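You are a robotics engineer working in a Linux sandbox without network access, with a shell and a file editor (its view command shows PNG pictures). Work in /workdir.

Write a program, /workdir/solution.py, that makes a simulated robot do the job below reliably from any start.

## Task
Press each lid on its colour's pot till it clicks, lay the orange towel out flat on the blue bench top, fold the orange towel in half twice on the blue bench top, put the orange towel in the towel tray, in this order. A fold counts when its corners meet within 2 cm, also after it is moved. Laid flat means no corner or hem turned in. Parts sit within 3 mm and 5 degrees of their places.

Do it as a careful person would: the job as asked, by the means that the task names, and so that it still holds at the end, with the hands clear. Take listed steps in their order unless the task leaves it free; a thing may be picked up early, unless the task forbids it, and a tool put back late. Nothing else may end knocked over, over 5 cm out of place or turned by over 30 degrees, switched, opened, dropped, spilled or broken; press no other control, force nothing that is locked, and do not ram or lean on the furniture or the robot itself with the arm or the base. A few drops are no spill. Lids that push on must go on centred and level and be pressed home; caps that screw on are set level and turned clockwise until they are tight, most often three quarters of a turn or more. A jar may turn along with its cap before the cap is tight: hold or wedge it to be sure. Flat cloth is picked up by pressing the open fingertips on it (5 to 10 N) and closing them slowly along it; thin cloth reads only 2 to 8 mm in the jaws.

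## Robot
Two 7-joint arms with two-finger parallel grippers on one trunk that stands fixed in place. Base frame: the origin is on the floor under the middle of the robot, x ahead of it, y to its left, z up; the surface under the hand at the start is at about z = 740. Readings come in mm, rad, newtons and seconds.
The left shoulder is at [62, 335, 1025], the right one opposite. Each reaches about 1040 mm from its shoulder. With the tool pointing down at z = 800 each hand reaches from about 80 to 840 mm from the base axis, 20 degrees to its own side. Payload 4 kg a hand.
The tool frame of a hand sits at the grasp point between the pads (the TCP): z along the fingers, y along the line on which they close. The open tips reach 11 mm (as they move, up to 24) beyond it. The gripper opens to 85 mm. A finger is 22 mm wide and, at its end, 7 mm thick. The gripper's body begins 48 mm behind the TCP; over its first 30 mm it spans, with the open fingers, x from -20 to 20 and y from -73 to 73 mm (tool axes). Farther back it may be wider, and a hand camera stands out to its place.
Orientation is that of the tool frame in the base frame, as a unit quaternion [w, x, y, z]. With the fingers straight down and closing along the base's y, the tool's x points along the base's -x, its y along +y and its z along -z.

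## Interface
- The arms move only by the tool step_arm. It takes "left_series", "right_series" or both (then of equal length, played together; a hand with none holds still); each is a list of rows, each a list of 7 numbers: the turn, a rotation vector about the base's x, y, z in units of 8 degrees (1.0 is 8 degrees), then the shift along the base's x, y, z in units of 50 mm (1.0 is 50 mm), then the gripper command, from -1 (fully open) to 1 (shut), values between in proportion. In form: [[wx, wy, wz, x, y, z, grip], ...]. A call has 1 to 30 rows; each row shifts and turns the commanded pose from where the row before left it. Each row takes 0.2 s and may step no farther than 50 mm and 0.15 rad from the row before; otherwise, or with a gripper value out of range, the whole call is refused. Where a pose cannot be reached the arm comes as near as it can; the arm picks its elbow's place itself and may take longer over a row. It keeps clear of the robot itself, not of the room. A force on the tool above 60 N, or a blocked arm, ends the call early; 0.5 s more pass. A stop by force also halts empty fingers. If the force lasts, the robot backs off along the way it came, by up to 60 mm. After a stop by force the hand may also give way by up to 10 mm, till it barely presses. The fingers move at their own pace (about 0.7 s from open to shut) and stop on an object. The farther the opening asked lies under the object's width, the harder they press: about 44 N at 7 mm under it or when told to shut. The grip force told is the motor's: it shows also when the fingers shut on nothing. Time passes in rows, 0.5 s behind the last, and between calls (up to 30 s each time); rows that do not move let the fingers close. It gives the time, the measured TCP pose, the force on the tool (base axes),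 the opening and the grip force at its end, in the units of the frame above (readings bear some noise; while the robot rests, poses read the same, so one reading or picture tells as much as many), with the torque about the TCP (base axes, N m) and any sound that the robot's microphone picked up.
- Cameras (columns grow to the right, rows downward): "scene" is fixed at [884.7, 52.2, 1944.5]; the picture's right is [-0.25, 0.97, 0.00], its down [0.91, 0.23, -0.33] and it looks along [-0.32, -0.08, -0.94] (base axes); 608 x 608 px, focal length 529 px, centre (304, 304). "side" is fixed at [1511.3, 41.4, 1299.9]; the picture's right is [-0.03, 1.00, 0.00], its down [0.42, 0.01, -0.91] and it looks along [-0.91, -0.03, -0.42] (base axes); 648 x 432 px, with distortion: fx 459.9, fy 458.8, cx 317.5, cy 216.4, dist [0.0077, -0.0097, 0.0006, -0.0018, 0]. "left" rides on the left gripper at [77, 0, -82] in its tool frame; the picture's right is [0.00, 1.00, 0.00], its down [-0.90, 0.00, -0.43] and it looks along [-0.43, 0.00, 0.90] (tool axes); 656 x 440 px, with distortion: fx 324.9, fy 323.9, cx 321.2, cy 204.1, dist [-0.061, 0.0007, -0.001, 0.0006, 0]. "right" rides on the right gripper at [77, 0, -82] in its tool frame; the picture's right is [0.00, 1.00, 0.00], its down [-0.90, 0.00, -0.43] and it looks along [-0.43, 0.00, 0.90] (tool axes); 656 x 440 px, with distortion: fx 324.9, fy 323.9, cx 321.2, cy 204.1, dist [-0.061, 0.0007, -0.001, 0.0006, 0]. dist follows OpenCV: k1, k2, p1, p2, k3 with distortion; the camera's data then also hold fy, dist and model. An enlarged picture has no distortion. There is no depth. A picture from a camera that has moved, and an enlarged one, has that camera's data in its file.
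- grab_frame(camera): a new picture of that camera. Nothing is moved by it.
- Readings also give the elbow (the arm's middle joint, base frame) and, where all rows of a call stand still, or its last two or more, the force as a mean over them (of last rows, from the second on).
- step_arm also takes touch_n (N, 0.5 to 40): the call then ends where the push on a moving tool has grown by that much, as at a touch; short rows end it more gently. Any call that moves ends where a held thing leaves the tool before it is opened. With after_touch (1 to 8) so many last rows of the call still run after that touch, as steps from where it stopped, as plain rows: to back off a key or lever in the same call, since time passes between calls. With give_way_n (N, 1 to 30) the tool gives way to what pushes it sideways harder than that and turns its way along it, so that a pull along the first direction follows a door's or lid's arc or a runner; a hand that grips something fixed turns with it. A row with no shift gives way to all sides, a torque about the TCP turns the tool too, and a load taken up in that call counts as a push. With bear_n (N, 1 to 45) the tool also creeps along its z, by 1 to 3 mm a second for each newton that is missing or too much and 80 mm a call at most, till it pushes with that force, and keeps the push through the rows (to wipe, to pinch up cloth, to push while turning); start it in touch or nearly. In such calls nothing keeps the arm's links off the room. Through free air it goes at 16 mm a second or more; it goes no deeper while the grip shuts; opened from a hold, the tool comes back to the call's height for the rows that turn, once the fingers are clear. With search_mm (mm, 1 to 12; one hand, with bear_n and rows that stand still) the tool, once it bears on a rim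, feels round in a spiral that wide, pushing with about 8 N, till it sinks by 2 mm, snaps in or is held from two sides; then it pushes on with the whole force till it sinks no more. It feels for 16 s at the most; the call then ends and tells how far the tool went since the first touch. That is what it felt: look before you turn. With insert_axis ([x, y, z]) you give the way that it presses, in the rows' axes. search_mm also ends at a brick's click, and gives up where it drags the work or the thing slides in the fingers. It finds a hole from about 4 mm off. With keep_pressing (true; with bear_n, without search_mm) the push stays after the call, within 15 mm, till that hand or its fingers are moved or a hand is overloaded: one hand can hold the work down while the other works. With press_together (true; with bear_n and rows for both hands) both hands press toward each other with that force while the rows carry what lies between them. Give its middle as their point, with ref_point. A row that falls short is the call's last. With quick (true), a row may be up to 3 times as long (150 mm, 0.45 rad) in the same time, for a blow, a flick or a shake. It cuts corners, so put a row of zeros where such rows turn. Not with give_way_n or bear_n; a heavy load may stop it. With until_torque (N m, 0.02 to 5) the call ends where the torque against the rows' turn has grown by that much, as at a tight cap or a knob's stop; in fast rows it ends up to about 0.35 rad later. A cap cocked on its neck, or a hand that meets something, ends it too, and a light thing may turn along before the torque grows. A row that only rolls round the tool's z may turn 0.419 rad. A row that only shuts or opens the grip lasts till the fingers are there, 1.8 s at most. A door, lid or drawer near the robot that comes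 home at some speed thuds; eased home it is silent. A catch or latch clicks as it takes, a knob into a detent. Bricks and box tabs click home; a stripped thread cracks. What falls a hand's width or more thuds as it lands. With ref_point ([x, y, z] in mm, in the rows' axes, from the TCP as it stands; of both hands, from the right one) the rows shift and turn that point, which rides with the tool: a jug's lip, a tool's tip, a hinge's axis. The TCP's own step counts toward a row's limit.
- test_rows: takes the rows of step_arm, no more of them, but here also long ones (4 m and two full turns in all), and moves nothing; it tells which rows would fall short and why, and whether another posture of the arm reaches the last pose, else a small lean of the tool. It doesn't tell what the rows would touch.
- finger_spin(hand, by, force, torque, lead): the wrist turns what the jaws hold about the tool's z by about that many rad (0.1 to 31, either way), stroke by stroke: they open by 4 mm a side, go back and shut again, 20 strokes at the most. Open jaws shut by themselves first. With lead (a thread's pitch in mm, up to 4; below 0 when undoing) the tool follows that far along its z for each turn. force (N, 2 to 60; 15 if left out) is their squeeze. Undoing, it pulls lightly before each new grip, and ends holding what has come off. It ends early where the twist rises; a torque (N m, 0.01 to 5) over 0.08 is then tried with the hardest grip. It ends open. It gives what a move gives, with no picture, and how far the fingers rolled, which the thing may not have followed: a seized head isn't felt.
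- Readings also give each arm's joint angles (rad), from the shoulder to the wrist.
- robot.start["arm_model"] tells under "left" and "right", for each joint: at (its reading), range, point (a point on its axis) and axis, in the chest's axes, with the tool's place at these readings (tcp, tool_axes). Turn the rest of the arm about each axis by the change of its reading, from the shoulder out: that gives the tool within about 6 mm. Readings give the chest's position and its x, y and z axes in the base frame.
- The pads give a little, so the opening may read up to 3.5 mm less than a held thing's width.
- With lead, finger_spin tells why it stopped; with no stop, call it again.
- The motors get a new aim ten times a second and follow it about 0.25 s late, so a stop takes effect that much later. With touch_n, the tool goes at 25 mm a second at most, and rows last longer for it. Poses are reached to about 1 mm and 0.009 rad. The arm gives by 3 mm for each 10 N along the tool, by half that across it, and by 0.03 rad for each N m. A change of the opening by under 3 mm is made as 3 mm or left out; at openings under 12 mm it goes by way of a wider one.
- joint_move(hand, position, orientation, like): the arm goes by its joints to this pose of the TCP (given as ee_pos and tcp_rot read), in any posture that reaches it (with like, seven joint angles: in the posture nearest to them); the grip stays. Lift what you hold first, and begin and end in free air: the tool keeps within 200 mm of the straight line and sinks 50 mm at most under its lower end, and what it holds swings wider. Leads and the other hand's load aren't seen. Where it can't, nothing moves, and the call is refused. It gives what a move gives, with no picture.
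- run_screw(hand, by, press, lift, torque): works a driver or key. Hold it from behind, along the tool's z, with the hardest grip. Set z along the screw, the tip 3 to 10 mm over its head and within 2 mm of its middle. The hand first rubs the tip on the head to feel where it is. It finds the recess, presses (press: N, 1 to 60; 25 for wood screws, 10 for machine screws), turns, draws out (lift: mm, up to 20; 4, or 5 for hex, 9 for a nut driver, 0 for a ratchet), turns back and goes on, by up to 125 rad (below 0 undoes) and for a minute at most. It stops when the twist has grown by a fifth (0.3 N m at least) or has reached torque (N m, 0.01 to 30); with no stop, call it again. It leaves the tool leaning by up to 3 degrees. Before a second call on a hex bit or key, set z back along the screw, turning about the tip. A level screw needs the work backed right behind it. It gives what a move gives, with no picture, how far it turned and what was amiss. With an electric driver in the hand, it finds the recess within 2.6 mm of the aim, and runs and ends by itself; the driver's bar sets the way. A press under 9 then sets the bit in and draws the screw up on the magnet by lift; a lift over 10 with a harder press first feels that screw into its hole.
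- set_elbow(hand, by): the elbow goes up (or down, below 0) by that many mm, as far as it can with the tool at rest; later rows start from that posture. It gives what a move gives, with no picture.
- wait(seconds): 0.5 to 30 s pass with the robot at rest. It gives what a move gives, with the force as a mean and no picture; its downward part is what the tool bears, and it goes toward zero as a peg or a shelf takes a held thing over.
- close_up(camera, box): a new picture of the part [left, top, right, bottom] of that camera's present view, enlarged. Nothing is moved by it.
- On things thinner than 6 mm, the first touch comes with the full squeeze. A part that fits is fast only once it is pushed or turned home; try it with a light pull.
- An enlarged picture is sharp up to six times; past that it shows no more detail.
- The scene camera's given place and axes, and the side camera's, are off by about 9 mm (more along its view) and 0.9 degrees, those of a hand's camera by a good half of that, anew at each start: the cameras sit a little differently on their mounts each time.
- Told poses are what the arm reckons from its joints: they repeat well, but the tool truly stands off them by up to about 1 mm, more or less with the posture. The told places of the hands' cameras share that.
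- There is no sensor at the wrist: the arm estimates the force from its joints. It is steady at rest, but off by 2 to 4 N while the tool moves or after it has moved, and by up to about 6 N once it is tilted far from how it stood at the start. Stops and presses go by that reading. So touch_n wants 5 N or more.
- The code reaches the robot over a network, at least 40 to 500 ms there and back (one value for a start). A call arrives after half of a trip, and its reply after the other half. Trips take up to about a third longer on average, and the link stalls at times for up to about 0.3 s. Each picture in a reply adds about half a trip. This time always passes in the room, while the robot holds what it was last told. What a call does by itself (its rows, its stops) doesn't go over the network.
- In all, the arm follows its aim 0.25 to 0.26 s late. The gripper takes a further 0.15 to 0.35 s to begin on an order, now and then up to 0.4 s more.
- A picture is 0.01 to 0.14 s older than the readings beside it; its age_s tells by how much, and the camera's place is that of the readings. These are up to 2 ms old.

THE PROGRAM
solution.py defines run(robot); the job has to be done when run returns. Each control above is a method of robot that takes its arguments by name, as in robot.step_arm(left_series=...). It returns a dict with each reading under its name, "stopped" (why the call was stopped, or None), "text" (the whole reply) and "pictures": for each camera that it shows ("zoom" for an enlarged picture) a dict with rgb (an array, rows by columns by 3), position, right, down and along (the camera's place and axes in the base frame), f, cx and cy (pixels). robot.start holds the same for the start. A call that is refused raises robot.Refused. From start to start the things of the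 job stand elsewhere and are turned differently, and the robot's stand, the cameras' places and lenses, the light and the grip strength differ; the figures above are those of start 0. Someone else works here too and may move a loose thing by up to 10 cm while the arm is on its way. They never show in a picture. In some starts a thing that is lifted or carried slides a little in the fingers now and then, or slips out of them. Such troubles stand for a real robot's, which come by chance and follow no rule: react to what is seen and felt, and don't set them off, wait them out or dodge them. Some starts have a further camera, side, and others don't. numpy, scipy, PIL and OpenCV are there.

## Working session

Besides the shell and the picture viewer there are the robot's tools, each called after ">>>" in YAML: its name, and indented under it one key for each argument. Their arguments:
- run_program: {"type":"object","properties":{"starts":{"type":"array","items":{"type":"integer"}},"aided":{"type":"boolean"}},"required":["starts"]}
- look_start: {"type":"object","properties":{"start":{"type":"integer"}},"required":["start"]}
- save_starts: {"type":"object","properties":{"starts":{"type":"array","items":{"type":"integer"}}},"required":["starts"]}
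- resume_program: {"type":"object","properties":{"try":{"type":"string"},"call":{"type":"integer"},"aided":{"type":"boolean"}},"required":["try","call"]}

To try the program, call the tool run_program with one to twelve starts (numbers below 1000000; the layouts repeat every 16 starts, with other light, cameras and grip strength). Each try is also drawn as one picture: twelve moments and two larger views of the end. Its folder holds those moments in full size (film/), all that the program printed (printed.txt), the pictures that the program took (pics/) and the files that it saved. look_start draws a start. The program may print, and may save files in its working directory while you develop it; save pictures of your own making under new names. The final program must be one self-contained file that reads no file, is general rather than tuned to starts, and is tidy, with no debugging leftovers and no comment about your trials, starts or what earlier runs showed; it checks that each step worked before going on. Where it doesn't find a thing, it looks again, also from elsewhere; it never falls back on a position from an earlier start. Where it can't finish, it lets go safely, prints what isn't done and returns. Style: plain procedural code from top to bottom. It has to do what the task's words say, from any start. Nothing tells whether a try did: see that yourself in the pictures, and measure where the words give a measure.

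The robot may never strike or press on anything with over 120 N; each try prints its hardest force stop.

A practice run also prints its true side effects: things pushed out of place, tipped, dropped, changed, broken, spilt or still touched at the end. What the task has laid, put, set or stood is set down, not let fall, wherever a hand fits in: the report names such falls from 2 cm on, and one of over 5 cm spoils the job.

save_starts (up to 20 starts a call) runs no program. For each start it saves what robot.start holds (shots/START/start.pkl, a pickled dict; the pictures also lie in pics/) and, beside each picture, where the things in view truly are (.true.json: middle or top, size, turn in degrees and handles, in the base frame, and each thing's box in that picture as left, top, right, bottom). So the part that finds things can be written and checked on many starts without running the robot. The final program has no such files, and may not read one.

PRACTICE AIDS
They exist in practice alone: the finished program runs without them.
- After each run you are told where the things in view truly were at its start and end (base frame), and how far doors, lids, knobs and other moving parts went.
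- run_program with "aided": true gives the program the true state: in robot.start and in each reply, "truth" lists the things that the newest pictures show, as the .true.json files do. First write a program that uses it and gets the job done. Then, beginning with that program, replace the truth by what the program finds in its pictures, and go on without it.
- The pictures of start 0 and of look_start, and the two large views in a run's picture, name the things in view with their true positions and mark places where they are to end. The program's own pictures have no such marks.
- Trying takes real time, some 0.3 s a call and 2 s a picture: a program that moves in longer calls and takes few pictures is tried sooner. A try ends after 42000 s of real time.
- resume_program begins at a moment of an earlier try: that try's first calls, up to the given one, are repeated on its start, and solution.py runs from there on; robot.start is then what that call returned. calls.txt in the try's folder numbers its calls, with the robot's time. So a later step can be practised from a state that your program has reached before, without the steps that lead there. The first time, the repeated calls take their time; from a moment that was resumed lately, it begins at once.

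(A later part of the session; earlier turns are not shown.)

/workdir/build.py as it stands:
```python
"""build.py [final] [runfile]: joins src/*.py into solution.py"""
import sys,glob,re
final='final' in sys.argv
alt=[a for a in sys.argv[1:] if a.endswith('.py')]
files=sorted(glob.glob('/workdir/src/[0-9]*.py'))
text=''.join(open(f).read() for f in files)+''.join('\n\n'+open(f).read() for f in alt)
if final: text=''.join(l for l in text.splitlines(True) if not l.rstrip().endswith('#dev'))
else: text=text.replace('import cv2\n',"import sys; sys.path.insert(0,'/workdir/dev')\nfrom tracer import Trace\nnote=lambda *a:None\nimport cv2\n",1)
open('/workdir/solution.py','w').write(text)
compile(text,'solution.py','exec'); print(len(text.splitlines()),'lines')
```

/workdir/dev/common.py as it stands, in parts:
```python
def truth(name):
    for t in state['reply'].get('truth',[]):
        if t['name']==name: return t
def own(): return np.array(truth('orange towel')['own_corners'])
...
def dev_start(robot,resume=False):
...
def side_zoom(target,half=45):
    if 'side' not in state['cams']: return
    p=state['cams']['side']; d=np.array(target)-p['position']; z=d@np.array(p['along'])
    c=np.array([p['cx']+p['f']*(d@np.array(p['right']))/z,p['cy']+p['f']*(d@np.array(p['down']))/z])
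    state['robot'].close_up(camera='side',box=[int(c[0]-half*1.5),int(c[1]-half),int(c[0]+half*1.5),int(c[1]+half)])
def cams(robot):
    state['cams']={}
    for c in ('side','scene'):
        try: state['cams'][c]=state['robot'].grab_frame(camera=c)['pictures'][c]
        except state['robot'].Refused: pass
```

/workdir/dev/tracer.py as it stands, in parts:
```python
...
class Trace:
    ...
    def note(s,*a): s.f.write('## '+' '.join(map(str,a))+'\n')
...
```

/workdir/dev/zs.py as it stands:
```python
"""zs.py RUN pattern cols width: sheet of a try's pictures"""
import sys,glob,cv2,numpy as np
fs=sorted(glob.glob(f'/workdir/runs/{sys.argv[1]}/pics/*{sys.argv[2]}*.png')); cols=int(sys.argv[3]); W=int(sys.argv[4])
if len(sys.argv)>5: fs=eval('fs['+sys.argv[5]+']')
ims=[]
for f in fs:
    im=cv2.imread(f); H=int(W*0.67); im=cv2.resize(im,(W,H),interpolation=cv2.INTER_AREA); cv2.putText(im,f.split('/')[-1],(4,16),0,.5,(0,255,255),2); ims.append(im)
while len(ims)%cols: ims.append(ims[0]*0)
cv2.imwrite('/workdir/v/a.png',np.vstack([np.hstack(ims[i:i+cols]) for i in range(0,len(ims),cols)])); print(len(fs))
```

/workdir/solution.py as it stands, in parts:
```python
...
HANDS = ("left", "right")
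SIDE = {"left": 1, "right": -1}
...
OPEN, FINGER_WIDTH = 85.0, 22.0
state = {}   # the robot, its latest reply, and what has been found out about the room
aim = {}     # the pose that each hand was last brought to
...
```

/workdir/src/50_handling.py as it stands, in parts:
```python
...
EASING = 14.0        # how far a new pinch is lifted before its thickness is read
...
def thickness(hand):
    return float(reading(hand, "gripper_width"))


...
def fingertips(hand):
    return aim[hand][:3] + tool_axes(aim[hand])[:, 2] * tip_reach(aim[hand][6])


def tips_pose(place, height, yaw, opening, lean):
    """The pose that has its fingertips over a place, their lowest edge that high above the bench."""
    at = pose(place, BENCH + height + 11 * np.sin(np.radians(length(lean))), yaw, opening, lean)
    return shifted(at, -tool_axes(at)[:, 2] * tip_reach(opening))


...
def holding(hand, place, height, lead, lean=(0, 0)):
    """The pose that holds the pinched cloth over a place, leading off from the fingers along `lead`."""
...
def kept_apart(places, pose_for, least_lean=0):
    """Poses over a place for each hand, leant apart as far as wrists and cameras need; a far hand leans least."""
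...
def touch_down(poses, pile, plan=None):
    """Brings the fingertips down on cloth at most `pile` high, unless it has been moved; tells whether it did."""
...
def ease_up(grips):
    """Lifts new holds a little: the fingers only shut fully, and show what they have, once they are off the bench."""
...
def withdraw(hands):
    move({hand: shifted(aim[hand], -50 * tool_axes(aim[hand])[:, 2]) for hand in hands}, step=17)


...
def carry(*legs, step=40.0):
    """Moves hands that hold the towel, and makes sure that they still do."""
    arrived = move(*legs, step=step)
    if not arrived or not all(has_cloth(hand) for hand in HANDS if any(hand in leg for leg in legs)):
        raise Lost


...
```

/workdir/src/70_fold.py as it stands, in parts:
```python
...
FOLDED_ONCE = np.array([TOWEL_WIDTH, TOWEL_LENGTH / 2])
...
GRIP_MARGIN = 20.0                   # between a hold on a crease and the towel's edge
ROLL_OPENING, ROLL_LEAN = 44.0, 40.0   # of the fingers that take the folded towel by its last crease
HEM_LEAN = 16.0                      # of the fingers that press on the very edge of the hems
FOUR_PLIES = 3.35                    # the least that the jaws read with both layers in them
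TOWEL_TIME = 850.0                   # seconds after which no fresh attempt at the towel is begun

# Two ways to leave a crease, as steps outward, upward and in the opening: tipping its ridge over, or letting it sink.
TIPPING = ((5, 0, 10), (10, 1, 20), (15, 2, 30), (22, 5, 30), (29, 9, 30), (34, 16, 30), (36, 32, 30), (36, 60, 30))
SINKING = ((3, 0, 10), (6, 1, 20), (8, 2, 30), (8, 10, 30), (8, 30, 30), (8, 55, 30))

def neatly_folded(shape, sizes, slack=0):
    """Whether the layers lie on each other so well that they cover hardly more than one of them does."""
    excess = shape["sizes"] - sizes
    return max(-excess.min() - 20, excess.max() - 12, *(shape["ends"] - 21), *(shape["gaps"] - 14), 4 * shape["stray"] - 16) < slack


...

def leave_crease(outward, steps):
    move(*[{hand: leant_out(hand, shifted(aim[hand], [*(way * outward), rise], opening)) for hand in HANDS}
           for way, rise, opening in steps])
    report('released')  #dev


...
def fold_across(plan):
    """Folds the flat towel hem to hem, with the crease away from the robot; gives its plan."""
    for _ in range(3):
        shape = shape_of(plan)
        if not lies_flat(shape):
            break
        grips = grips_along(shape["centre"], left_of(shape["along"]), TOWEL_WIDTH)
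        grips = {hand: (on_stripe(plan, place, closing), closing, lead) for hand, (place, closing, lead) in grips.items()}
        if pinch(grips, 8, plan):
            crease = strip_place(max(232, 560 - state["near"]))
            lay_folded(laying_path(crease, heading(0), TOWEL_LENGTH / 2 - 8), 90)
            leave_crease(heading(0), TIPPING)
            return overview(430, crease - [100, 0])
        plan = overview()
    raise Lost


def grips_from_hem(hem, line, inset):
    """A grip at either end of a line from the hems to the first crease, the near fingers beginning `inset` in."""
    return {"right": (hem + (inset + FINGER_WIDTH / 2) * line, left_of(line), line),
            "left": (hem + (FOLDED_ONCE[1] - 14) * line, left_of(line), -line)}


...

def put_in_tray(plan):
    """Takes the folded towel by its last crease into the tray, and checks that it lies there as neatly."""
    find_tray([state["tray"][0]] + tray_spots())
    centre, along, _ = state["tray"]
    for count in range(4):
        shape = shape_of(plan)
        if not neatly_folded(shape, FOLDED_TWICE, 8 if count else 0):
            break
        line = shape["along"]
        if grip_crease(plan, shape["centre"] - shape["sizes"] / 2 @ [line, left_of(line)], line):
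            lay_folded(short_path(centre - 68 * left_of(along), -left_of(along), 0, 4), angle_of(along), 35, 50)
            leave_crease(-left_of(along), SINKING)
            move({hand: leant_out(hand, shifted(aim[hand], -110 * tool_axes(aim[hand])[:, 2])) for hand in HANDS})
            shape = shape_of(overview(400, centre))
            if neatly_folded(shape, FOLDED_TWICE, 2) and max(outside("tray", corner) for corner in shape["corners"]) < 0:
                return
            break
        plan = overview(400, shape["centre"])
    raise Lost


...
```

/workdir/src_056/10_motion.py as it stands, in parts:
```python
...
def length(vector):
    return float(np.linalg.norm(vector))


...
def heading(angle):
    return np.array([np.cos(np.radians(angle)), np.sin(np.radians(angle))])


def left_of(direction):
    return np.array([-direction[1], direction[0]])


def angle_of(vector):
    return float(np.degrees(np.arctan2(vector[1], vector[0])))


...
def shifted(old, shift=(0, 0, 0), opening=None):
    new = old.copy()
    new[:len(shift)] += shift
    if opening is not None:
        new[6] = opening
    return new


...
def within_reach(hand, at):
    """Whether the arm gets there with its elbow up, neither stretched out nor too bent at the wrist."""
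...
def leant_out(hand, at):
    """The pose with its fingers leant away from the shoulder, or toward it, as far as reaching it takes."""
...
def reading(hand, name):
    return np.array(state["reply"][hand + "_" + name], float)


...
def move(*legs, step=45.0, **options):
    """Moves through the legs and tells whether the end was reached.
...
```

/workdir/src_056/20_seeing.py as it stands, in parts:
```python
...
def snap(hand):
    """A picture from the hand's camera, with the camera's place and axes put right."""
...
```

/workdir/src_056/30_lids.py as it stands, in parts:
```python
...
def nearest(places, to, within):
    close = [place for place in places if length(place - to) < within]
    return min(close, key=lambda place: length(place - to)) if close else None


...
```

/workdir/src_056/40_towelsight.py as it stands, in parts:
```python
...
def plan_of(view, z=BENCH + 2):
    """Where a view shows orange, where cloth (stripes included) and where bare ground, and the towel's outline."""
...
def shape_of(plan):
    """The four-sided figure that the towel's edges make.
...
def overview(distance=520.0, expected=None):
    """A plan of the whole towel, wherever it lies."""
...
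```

View /workdir/v/a.png

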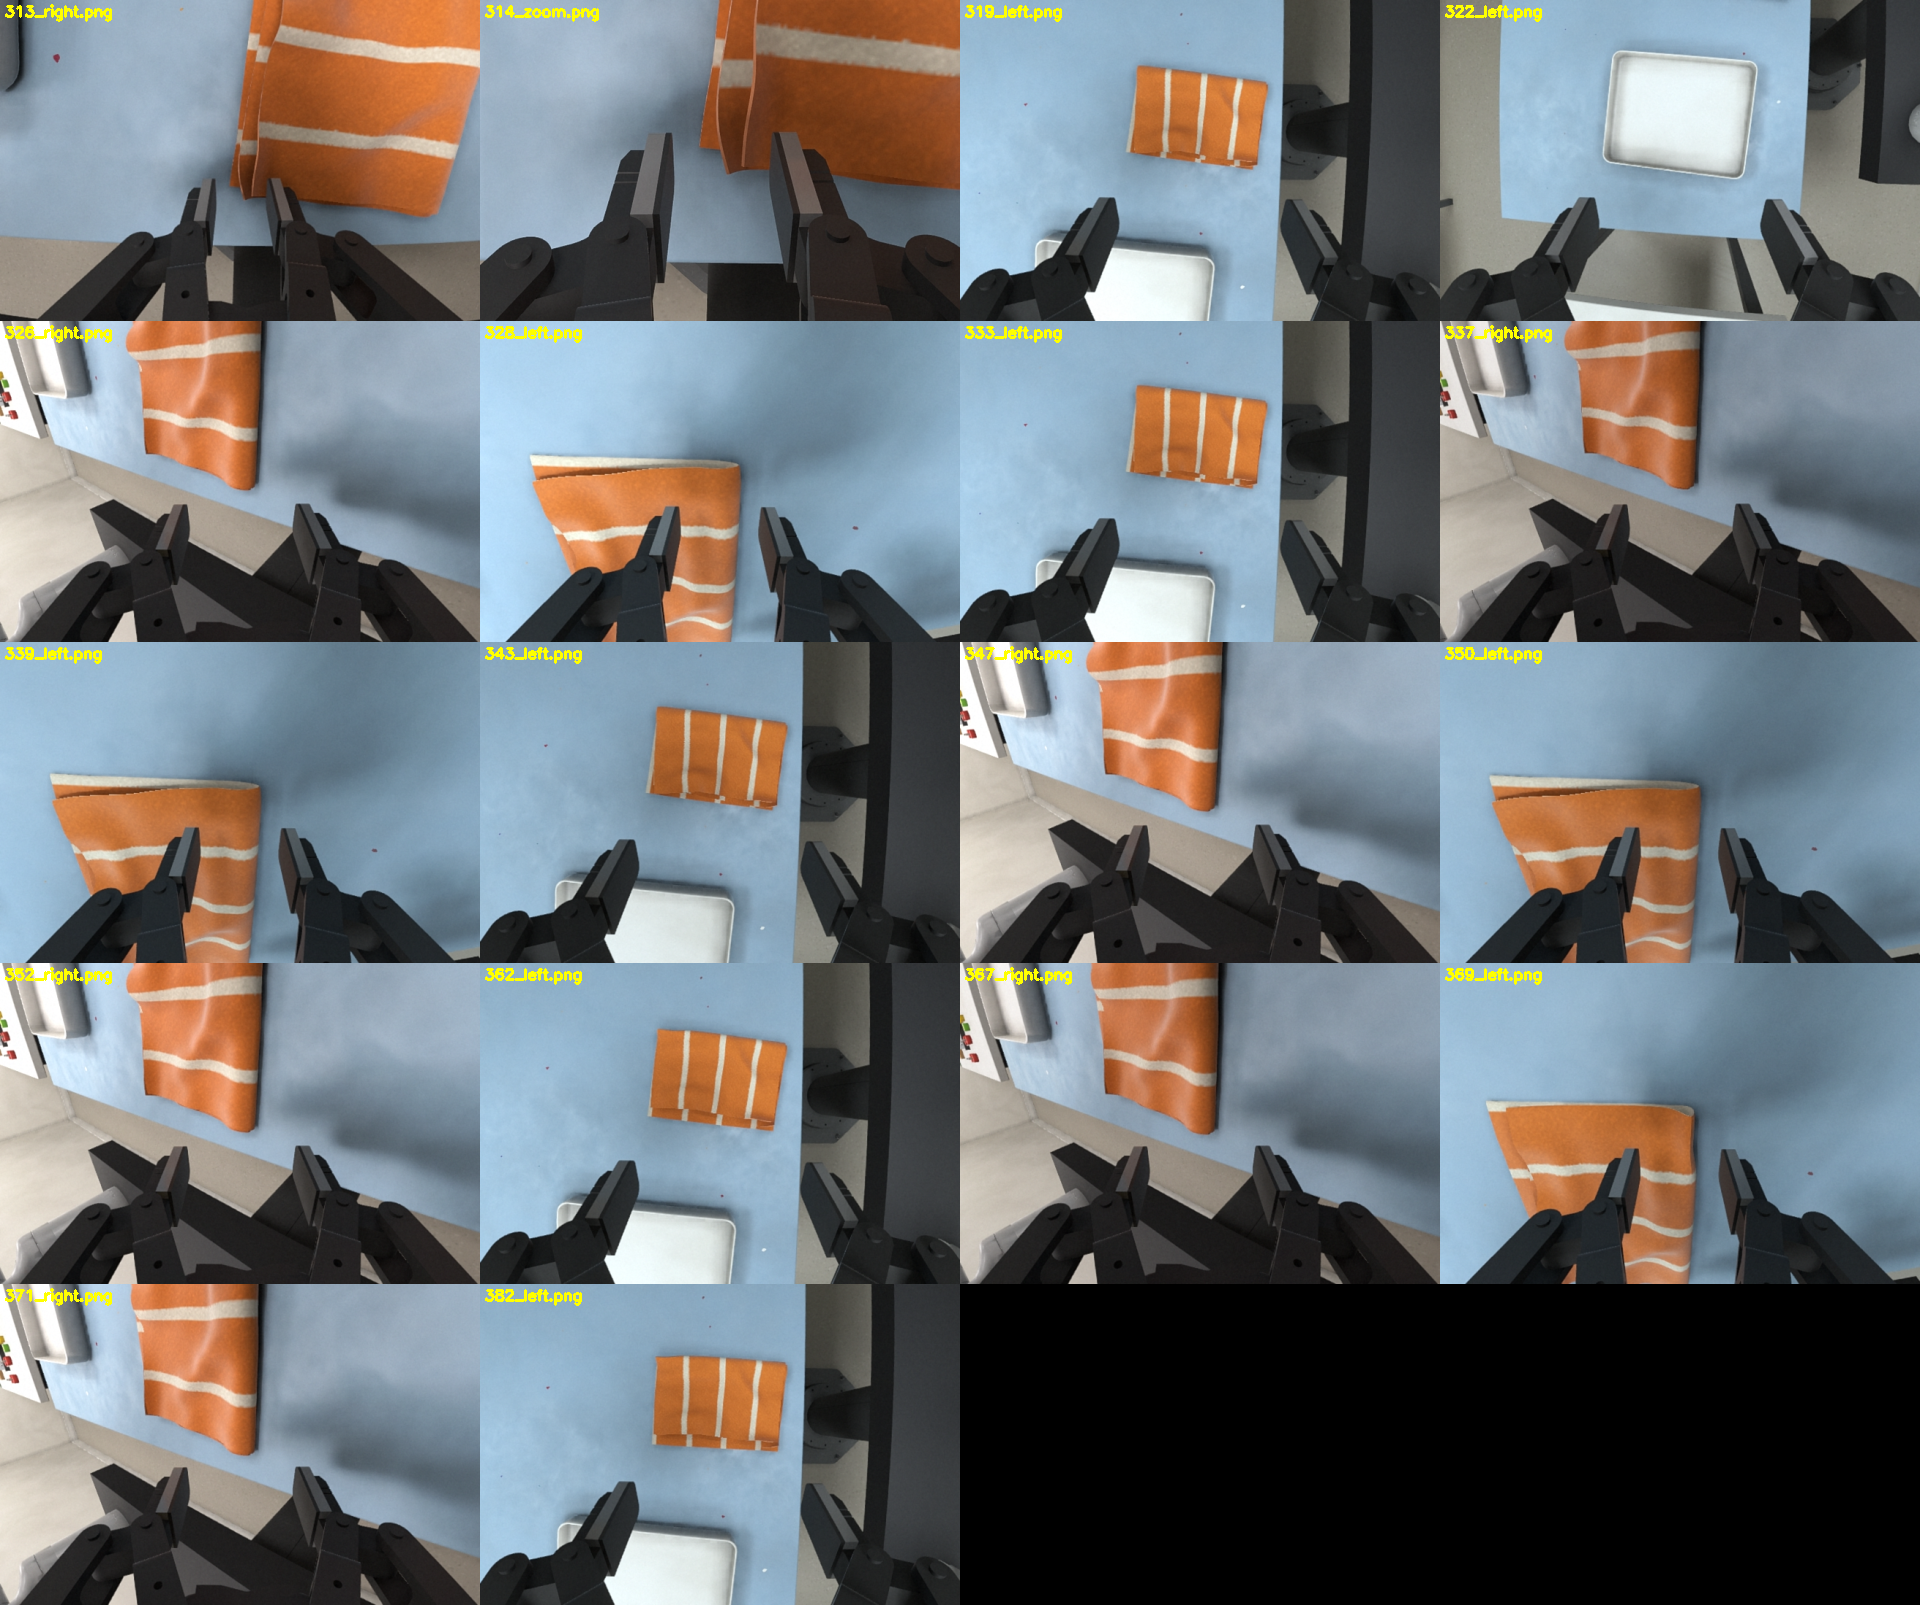

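```bash
cd /workdir; cp -r src src_064; python3 - <<'E'
s=open('src/70_fold.py').read()
a=s.index('ROLL_OPENING, ROLL_LEAN'); b=s.index('TOWEL_TIME')
s=s[:a]+'''FLAP_DEPTH = 58.0                    # of the hold on the loose layers: a shorter flap would stay curled up
'''+s[b:]
s=s.replace('''# Two ways to leave a crease, as steps outward, upward and in the opening: tipping its ridge over, or letting it sink.
TIPPING = ((5, 0, 10), (10, 1, 20), (15, 2, 30), (22, 5, 30), (29, 9, 30), (34, 16, 30), (36, 32, 30), (36, 60, 30))
''','''# Ways to leave a hold, as steps outward, upward and in the opening: tipping its ridge over, wiping its flap open,
# or letting it sink.
TIPPING = ((5, 0, 10), (10, 1, 20), (15, 2, 30), (22, 5, 30), (29, 9, 30), (34, 16, 30), (36, 32, 30), (36, 60, 30))
WIPING = ((10, 0, 30), (22, 0, 44), (34, 0, 44), (46, 0, 44), (57, -1, 44), (66, -2, 44), (72, -3, 44), (72, 40, 44))
''')
s=s.replace('''def leave_crease(outward, steps):
    move(*[{hand: leant_out(hand, shifted(aim[hand], [*(way * outward), rise], opening)) for hand in HANDS}
           for way, rise, opening in steps])
''','''def leave_holds(ways):
    """Lets go with each hand by its steps, in its outward direction."""
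    tracks = [[leant_out(hand, shifted(aim[hand], [*(way * outward), rise], opening)) for way, rise, opening in steps]
              for hand, (outward, steps) in ways.items()]
    move(*[dict(zip(ways, poses)) for poses in zip(*tracks)])
''')
s=s.replace("leave_crease(heading(0), TIPPING)","leave_holds(dict.fromkeys(HANDS, (heading(0), TIPPING)))")
s=s.replace("leave_crease(-left_of(along), SINKING)","leave_holds(dict.fromkeys(HANDS, (-left_of(along), SINKING)))")
a=s.index('def grips_from_hem'); b=s.index('def put_in_tray')
s=s[:a]+'''def sweep_poses(hand, edge, inward, depth, yaw, pile, most, lean):
    """Poses that keep a fingertip `depth` in from an edge, on cloth `pile` high, while the other sweeps in on the bench.

    The hand tilts by `most` at the most for that, and leans along the edge as near to `lean` as its reach allows.
    """
    along, widest = left_of(inward), min(depth + 16, OPEN)
    for slant in sorted(range(-40, 41, 2), key=lambda slant: abs(slant - along @ lean)):
        poses = []
        for width in np.linspace(widest, 0, round(widest / 6) + 1):
            tilt = min(most, np.degrees(np.arctan(pile / (width + 7))))
            at = tips_pose(edge + (depth - width / 2) * inward, 0, yaw, width, slant * along + tilt * inward)
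            poses.append(shifted(at, [0, 0, 11 * (np.sin(np.radians(abs(slant))) - np.sin(np.radians(length(at[3:5])))) - 2]))
        if all(within_reach(hand, at) for at in (shifted(poses[0], [0, 0, 45]), shifted(poses[-1], [0, 0, EASING]))):
            return poses
    raise Lost


def take_edges(plan, edges, line, least):
    """Takes all layers of the towel at an edge with each hand; tells whether the jaws read `least` or more.

    Loose layers do not follow a pinch from above, so one fingertip pins them and the other sweeps them up against it.
    """
    places = {hand: edge[0] + edge[2] * edge[1] for hand, edge in edges.items()}
    leans = {hand: np.array([*at[3:5]]) for hand, at in kept_apart(places, lambda hand, lean: sweep_poses(hand, *edges[hand], lean)[-1]).items()}
    tracks = {hand: sweep_poses(hand, *edge, leans[hand]) for hand, edge in edges.items()}
    if not touch_down({hand: track[0] for hand, track in tracks.items()}, 12, plan):
        return False
    report('down')  #dev
    rows = max(map(len, tracks.values()))
    legs = [{hand: shifted(track[max(0, row + len(track) - rows)], [0, 0, aim[hand][2] - track[0][2]]) for hand, track in tracks.items()}
            for row in range(1, rows)]
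    move({"rows": 2}, *legs, bear_n=8)
    report('shut')  #dev
    ease_up({hand: (places[hand], None, -SIDE[hand] * line) for hand in HANDS})
    report('eased')  #dev
    if all(thickness(hand) >= least[hand] for hand in HANDS):
        return True
    move(legs[-1], *legs[-2::-1], step=8)
    withdraw(HANDS)
    return False


def turn_over(middle, line):
    """Carries the held side of the towel over onto the other one, the cloth hanging straight down from the holds.

    The left hand, which has the crease between its fingers, turns round on the way and gives slack meanwhile.
    """
    across = left_of(line)
    starts = {hand: fingertips(hand)[:2] for hand in HANDS}
    spans = {hand: (middle - starts[hand]) @ across for hand in HANDS}
    legs = []
    for part in (0.1, 0.2, 0.3, 0.48, 0.52, 0.7, 0.8, 0.9, 1.0):
        turned = np.clip((part - 0.1) / 0.8, 0, 1)
        places = {hand: starts[hand] + part * (2 * spans[hand] - 4) * across for hand in HANDS}
        places["left"] = places["left"] - (24 * np.sin(np.pi * turned) ** 0.7 + 2 * part) * line
        heights = {hand: 10 + min(part, 1 - part) * (2 * spans[hand] - 16) for hand in HANDS}
        leads = {"right": line, "left": heading(angle_of(-line) - 170 * turned)}
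        legs.append(kept_apart(places, lambda hand, lean: holding(hand, places[hand], heights[hand], leads[hand], lean)))
    carry(*legs, step=20)
    report('turned')  #dev
    move({"right": shifted(aim["right"], opening=16)})
    report('opened')  #dev
    leave_holds({"left": (line, TIPPING), "right": (across, WIPING)})


def fold_again(plan):
    """Folds the doubled towel like a page, its right side onto its left one; gives its plan."""
    for count in range(4):
        shape = shape_of(plan)
        if not neatly_folded(shape, FOLDED_ONCE, 14 if count else 0):
            break
        line = left_of(shape["along"]) * np.sign(left_of(shape["along"])[0])
        across, yaw = left_of(line), angle_of(line) + 180
        hem, crease = (nearest(shape["corners"], shape["centre"] + way * line - 150 * across, 200) for way in (-100, 100))
        edges = {"right": (hem + 14 * line, across, FLAP_DEPTH + 2, yaw, 2.5, 8),
                 "left": (crease + GRIP_MARGIN * across, heading(yaw - 10), 19, yaw + 80, 2.5, 8)}
        if take_edges(plan, edges, line, {"right": 3.3, "left": 1.5}):
            turn_over(shape["centre"], line)
            return overview(400, shape["centre"] + 75 * across)
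        plan = overview(430, shape["centre"])
    raise Lost


def grip_crease(plan, shape):
    """Takes the folded towel by both ends of its last crease; tells whether it has all layers."""
    line = shape["along"]
    across, yaw = left_of(line), angle_of(line) + 180
    hem, crease = (nearest(shape["corners"], shape["centre"] + way * line - 75 * across, 200) for way in (-100, 100))
    edges = {"right": (hem + 14 * line, across, 24, yaw, 5.5, 24), "left": (crease - 18 * line, across, 24, yaw, 5.5, 8)}
    return take_edges(plan, edges, line, {"right": 3.0, "left": 3.0})


'''+s[b:]
s=s.replace('''        line = shape["along"]
        if grip_crease(plan, shape["centre"] - shape["sizes"] / 2 @ [line, left_of(line)], line):''','''        if grip_crease(plan, shape):''')
open('src/70_fold.py','w').write(s)
E
grep -n "def nearest" -A4 src/*.py
cat > dev/exp28.py <<'E'
def lg(tag):
    o=own(); f=fingertips('right')
    note('LG',tag,'tips',np.round(f-[0,0,740]).astype(int).tolist(),np.round(fingertips('left')-[0,0,740]).astype(int).tolist(),'c0,c3,c2,c1',[np.round(o[i]-[0,0,740]).astype(int).tolist() for i in (0,3,2,1)],'most',round(max(length(p-q) for p in o for q in o)),'top',truth('orange towel')['top_z']-740,[(thickness(h),float(reading(h,'grasp_force'))) for h in HANDS],'Fx',reading('right','ft_force')[0],'leans',np.round(aim['right'][3:5]),np.round(aim['left'][3:5]))
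def report(tag):
    if truth('orange towel'): lg(tag)
    if tag in('eased','opened','released','laid'): state['robot'].grab_frame(camera='right')
    if tag in('eased','turned','hanging','laid'): side_zoom(fingertips('right'),40)
def run(robot):
    dev_start(robot,True); state['near']=321.; state['middle']=-86.5; cams(robot)
    plan=plan_of(snap('left'))
    try:
        plan=fold_again(plan); note('STAGE fold2'); put_in_tray(plan); note('STAGE tray')
    except Lost: note('LOST')
E
python3 build.py dev/common.py dev/exp28.py
```

```text
src/30_lids.py:41:def nearest(places, to, within):
src/30_lids.py-42-    close = [place for place in places if length(place - to) < within]
src/30_lids.py-43-    return min(close, key=lambda place: length(place - to)) if close else None
src/30_lids.py-44-
src/30_lids.py-45-
1684 lines
```

>>> resume_program:
  try: "038_start105"
  call: 248
  aided: true

```text
start 105: the program ran to its end; ended at 463 s after 23 calls; force stops 0; side effects: none; picture: runs/065_start105/film.png
truly, at the start (base frame, mm): red pot lid middle [569.0, -550.0, 746.0], turned 15.0 degrees; yellow pot lid middle [754.0, -382.0, 746.0], turned 174.0 degrees; green pot lid middle [707.0, -514.0, 746.0], turned -136.0 degrees; purple pot lid middle [472.0, -515.0, 746.0], turned 153.0 degrees; orange towel middle [623.0, -16.0, 758.0], its own corners [[634.0, -37.0, 741.0], [691.0, -107.0, 758.0], [699.0, -28.0, 741.0], [551.0, 97.0, 741.0]], 29% lying open; blue bench top top [680.0, -100.0, 740.0], turned -90.0 degrees; tray top [592.0, 329.0, 744.0], turned -95.0 degrees
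truly, at the end (base frame, mm): red pot lid middle [406.0, -400.0, 783.0], turned 26.0 degrees; yellow pot lid middle [482.0, -400.0, 783.0], turned 169.0 degrees; green pot lid middle [558.0, -400.0, 783.0], turned -128.0 degrees; purple pot lid middle [634.0, -400.0, 783.0], turned 171.0 degrees; orange towel middle [464.0, -90.0, 743.0], its own corners [[361.0, -198.0, 741.0], [365.0, 54.0, 741.0], [364.0, 57.0, 743.0], [360.0, -198.0, 743.0]], 48% lying open; blue bench top top [680.0, -100.0, 740.0], turned -90.0 degrees; tray top [592.0, 329.0, 744.0], turned -95.0 degrees
```

```bash
cd /workdir; grep -E "## |!!" runs/065_start105/trace.txt | cut -c1-280; cat runs/065_start105/printed.txt; python3 dev/zs.py 065_start105 "" 4 480 3:
```

```text
## shape [464. -88.] -90 [292.1 208. ] [3.4 0.4] [1.5 0.2 3.  6.5] 1.3
## undisturbed [np.float64(1.0), np.float64(0.975)]
     !! stopped in row 4 (right hand): the force on the tool changed by as much as was asked; the commanded pose now lies on the row's line, as far along as the tool got
## LG down tips [376, -214, 1] [568, -212, 5] c0,c3,c2,c1 [[364, -238, 1], [362, -230, 3], [361, 62, 3], [362, 56, 1]] most 300 top 12.0 [(35.3, 0.1), (76.0, 0.2)] Fx -0.4 leans [0. 2.] [ -7. -19.]
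## LG shut tips [375, -176, 2] [551, -211, 5] c0,c3,c2,c1 [[366, -178, 2], [363, -179, 8], [363, 54, 3], [364, 51, 1]] most 233 top 32.0 [(7.2, 21.7), (5.8, 6.4)] Fx -1.6 leans [0. 8.] [-11. -19.]
## slack [('left', 2.2, 4.2), ('right', 5.8, 5.9)]
## pinched left [ 550. -209.] w 1.4 g 32.0 lean 21 twist -80
## pinched right [ 375. -176.] w 4.7 g 20.4 lean 8 twist -180
## LG eased tips [374, -175, 12] [548, -210, 12] c0,c3,c2,c1 [[365, -177, 12], [362, -178, 17], [364, 57, 3], [365, 53, 1]] most 235 top 42.0 [(1.4, 32.0), (4.7, 20.4)] Fx -1.1 leans [0. 8.] [-11. -18.]
## LG overview tips [392, -555, 248] [463, -11, 315] c0,c3,c2,c1 [[361, -198, 1], [360, -198, 3], [364, 57, 3], [365, 54, 1]] most 255 top 27.0 [(85.3, 0.1), (85.3, 0.0)] Fx -2.0 leans [0. 0.] [ -0. -23.]
## shape [464. -87.] 88 [278.4 210.6] [46.   1.4] [ 3.2  1.7 18.9  2.2] 3.3
## LOST
6
```

View /workdir/v/a.png

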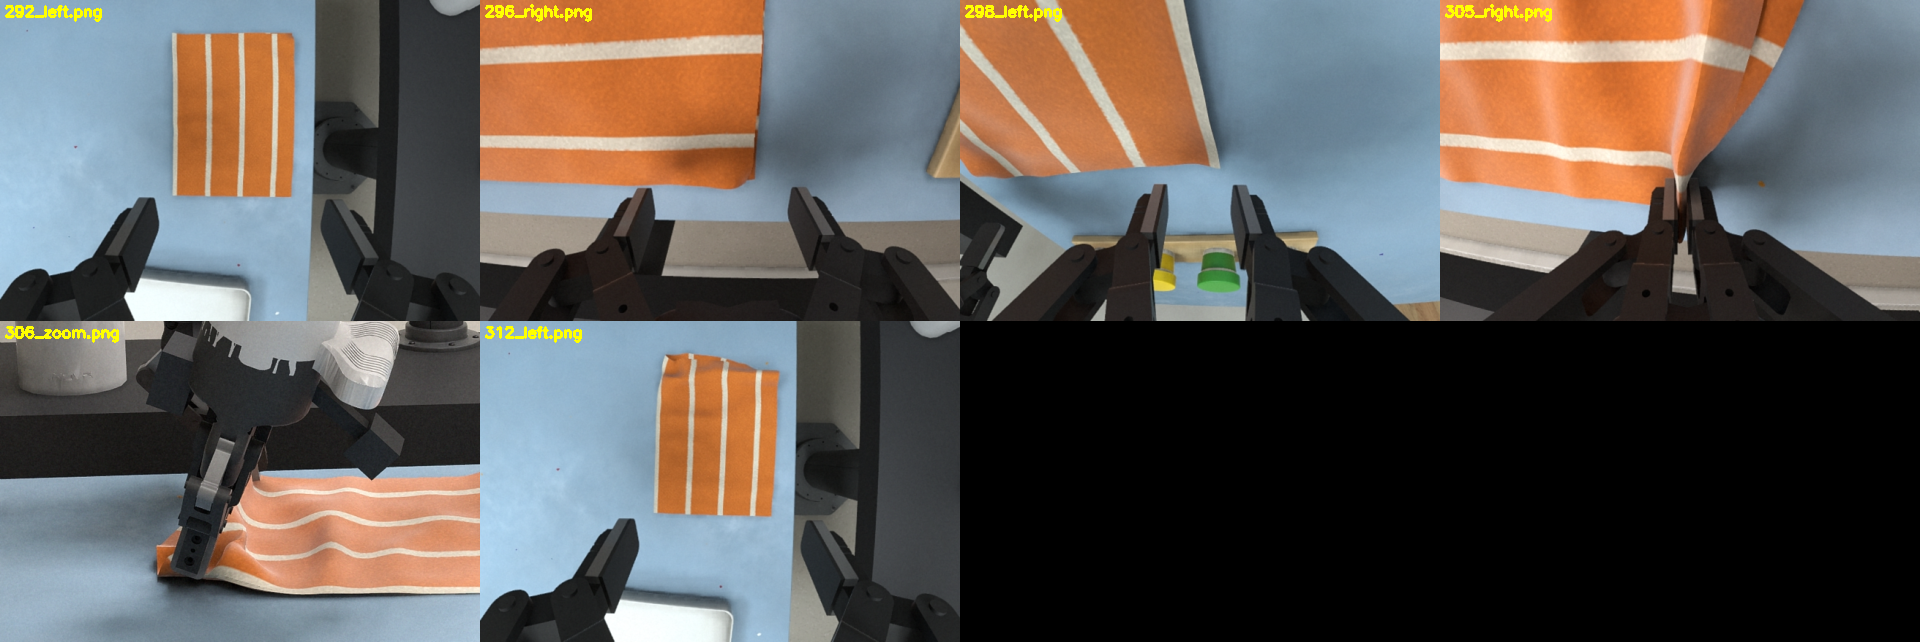

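```bash
cd /workdir; sed -i 's/heading(yaw - 10), 19, yaw + 80, 2.5, 8)/heading(yaw - 10), 22, yaw + 80, 2.5, 4)/; s/{"right": 3.3, "left": 1.5}/{"right": 3.3, "left": 1.0}/' src/70_fold.py; python3 build.py dev/common.py dev/exp28.py
```

```text
1684 lines
```

>>> resume_program:
  try: "038_start105"
  call: 248
  aided: true

```text
start 105: the program ran to its end; ended at 518 s after 56 calls; force stops 0; side effects: none; picture: runs/066_start105/film.png
truly, at the start (base frame, mm): red pot lid middle [569.0, -550.0, 746.0], turned 15.0 degrees; yellow pot lid middle [754.0, -382.0, 746.0], turned 174.0 degrees; green pot lid middle [707.0, -514.0, 746.0], turned -136.0 degrees; purple pot lid middle [472.0, -515.0, 746.0], turned 153.0 degrees; orange towel middle [623.0, -16.0, 758.0], its own corners [[634.0, -37.0, 741.0], [691.0, -107.0, 758.0], [699.0, -28.0, 741.0], [551.0, 97.0, 741.0]], 29% lying open; blue bench top top [680.0, -100.0, 740.0], turned -90.0 degrees; tray top [592.0, 329.0, 744.0], turned -95.0 degrees
truly, at the end (base frame, mm): red pot lid middle [406.0, -400.0, 783.0], turned 26.0 degrees; yellow pot lid middle [482.0, -400.0, 783.0], turned 169.0 degrees; green pot lid middle [558.0, -400.0, 783.0], turned -128.0 degrees; purple pot lid middle [634.0, -400.0, 783.0], turned 171.0 degrees; orange towel middle [592.0, 316.0, 748.0], its own corners [[478.0, 365.0, 759.0], [503.0, 398.0, 745.0], [495.0, 395.0, 747.0], [494.0, 385.0, 765.0]], 27% lying open; blue bench top top [680.0, -100.0, 740.0], turned -90.0 degrees; tray top [592.0, 329.0, 744.0], turned -95.0 degrees; towel tray middle [592.0, 329.0, 757.0], turned -95.0 degrees
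```

```bash
cd /workdir; grep -E "## |!!" runs/066_start105/trace.txt | cut -c1-280; cat runs/066_start105/printed.txt; python3 dev/zs.py 066_start105 "" 4 480 6:
```

```text
## shape [464. -88.] -90 [292.1 208. ] [3.4 0.4] [1.5 0.2 3.  6.5] 1.3
## undisturbed [np.float64(1.0), np.float64(0.978)]
     !! stopped in row 4 (right hand): the force on the tool changed by as much as was asked; the commanded pose now lies on the row's line, as far along as the tool got
## LG down tips [376, -213, 2] [566, -211, 4] c0,c3,c2,c1 [[364, -237, 1], [362, -230, 3], [361, 62, 3], [362, 56, 1]] most 299 top 12.0 [(38.5, 0.0), (76.0, 0.5)] Fx 0.7 leans [2. 2.] [ -6. -15.]
## LG shut tips [375, -177, 2] [549, -211, 4] c0,c3,c2,c1 [[369, -179, 1], [367, -180, 7], [367, 56, 3], [367, 52, 1]] most 236 top 31.0 [(4.0, 6.1), (5.8, 6.3)] Fx -1.8 leans [2. 8.] [ -6. -15.]
## slack [('left', 2.9, 3.1), ('right', 5.8, 6.2)]
## pinched left [ 547. -208.] w 2.5 g 32.0 lean 16 twist -80
## pinched right [ 375. -176.] w 4.7 g 20.4 lean 8 twist -180
## LG eased tips [375, -176, 12] [546, -210, 11] c0,c3,c2,c1 [[369, -177, 12], [366, -178, 18], [368, 57, 3], [368, 53, 1]] most 235 top 42.0 [(2.5, 32.0), (4.7, 20.4)] Fx -1.8 leans [2. 8.] [ -7. -15.]
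## LG turned tips [376, -2, 13] [542, 29, 11] c0,c3,c2,c1 [[369, -3, 12], [366, -4, 17], [368, 60, 3], [369, 56, 1]] most 66 top 42.0 [(2.5, 32.2), (4.7, 20.1)] Fx 1.7 leans [12.  2.] [-0. -0.]
## LG opened tips [374, -4, 11] [542, 29, 11] c0,c3,c2,c1 [[373, -10, 13], [372, -11, 17], [369, 59, 3], [370, 55, 1]] most 71 top 42.0 [(2.5, 32.0), (15.8, 0.1)] Fx 0.3 leans [12.  2.] [-0. -0.]
## LG released tips [373, 68, 54] [579, 30, 70] c0,c3,c2,c1 [[382, 79, 11], [385, 94, 19], [385, 96, 3], [385, 92, 1]] most 19 top 29.0 [(30.2, 0.1), (43.9, 0.0)] Fx 0.3 leans [12.  2.] [-0.  0.]
## LG overview tips [391, -554, 249] [464, 61, 284] c0,c3,c2,c1 [[382, 79, 11], [385, 94, 19], [385, 96, 3], [385, 92, 1]] most 19 top 29.0 [(85.3, 0.3), (85.3, 0.1)] Fx -0.9 leans [ 0. -0.] [ -0. -23.]
## STAGE fold2
## tray [592. 329.] -5 [300. 240.]
## shape [470.   3.] -13 [212.8 141.2] [10.  18.7] [2.6 5.1 4.4 3.5] 1.7
## undisturbed [np.float64(1.0), np.float64(1.0)]
     !! stopped in row 4 (right hand): the force on the tool changed by as much as was asked; the commanded pose now lies on the row's line, as far along as the tool got
## LG down tips [362, -45, 4] [545, -78, 3] c0,c3,c2,c1 [[381, 79, 11], [385, 94, 19], [385, 96, 3], [385, 92, 1]] most 19 top 29.0 [(39.6, 0.0), (39.6, 0.1)] Fx 1.5 leans [7. 5.] [1. 7.]
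## LG shut tips [368, -26, 4] [550, -59, 2] c0,c3,c2,c1 [[377, 82, 13], [384, 99, 19], [386, 103, 3], [386, 99, 1]] most 25 top 24.0 [(6.8, 9.7), (3.6, 16.9)] Fx -0.4 leans [12. 23.] [2. 8.]
## pinched left [550. -58.] w 4.0 g 32.4 lean 8 twist 0
## pinched right [367. -26.] w 3.6 g 31.6 lean 25 twist 180
## LG eased tips [367, -27, 14] [550, -57, 11] c0,c3,c2,c1 [[375, 82, 13], [382, 99, 19], [384, 104, 3], [384, 99, 1]] most 26 top 31.0 [(4.0, 32.4), (3.6, 31.6)] Fx 1.0 leans [11. 22.] [2. 8.]
## LG hanging tips [506, 421, 193] [691, 406, 187] c0,c3,c2,c1 [[484, 453, 97], [503, 453, 72], [495, 418, 59], [501, 411, 52]] most 64 top 210.0 [(4.0, 31.6), (3.2, 31.9)] Fx 1.5 leans [18. 31.] [-0. -0.]
## LG laid tips [495, 269, 26] [679, 254, 23] c0,c3,c2,c1 [[478, 367, 19], [495, 388, 25], [496, 397, 7], [504, 400, 5]] most 44 top 43.0 [(4.0, 31.3), (3.2, 31.9)] Fx 0.5 leans [11.  1.] [ 0. -0.]
## LG released tips [493, 261, 82] [678, 246, 79] c0,c3,c2,c1 [[478, 365, 19], [494, 385, 25], [495, 395, 7], [503, 398, 5]] most 44 top 25.0 [(29.9, 0.1), (30.2, 0.1)] Fx -0.6 leans [11.  1.] [-0. -0.]
## LG overview tips [392, -555, 249] [592, 404, 285] c0,c3,c2,c1 [[478, 365, 19], [494, 385, 25], [495, 395, 7], [503, 398, 5]] most 44 top 25.0 [(85.3, 0.1), (85.0, 0.1)] Fx -0.8 leans [0. 0.] [  0. -23.]
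## shape [590. 314.] -4 [221.1 149. ] [9.4 8. ] [ 3.4 18.   2.6  0.5] 3.7
## LOST
16
```

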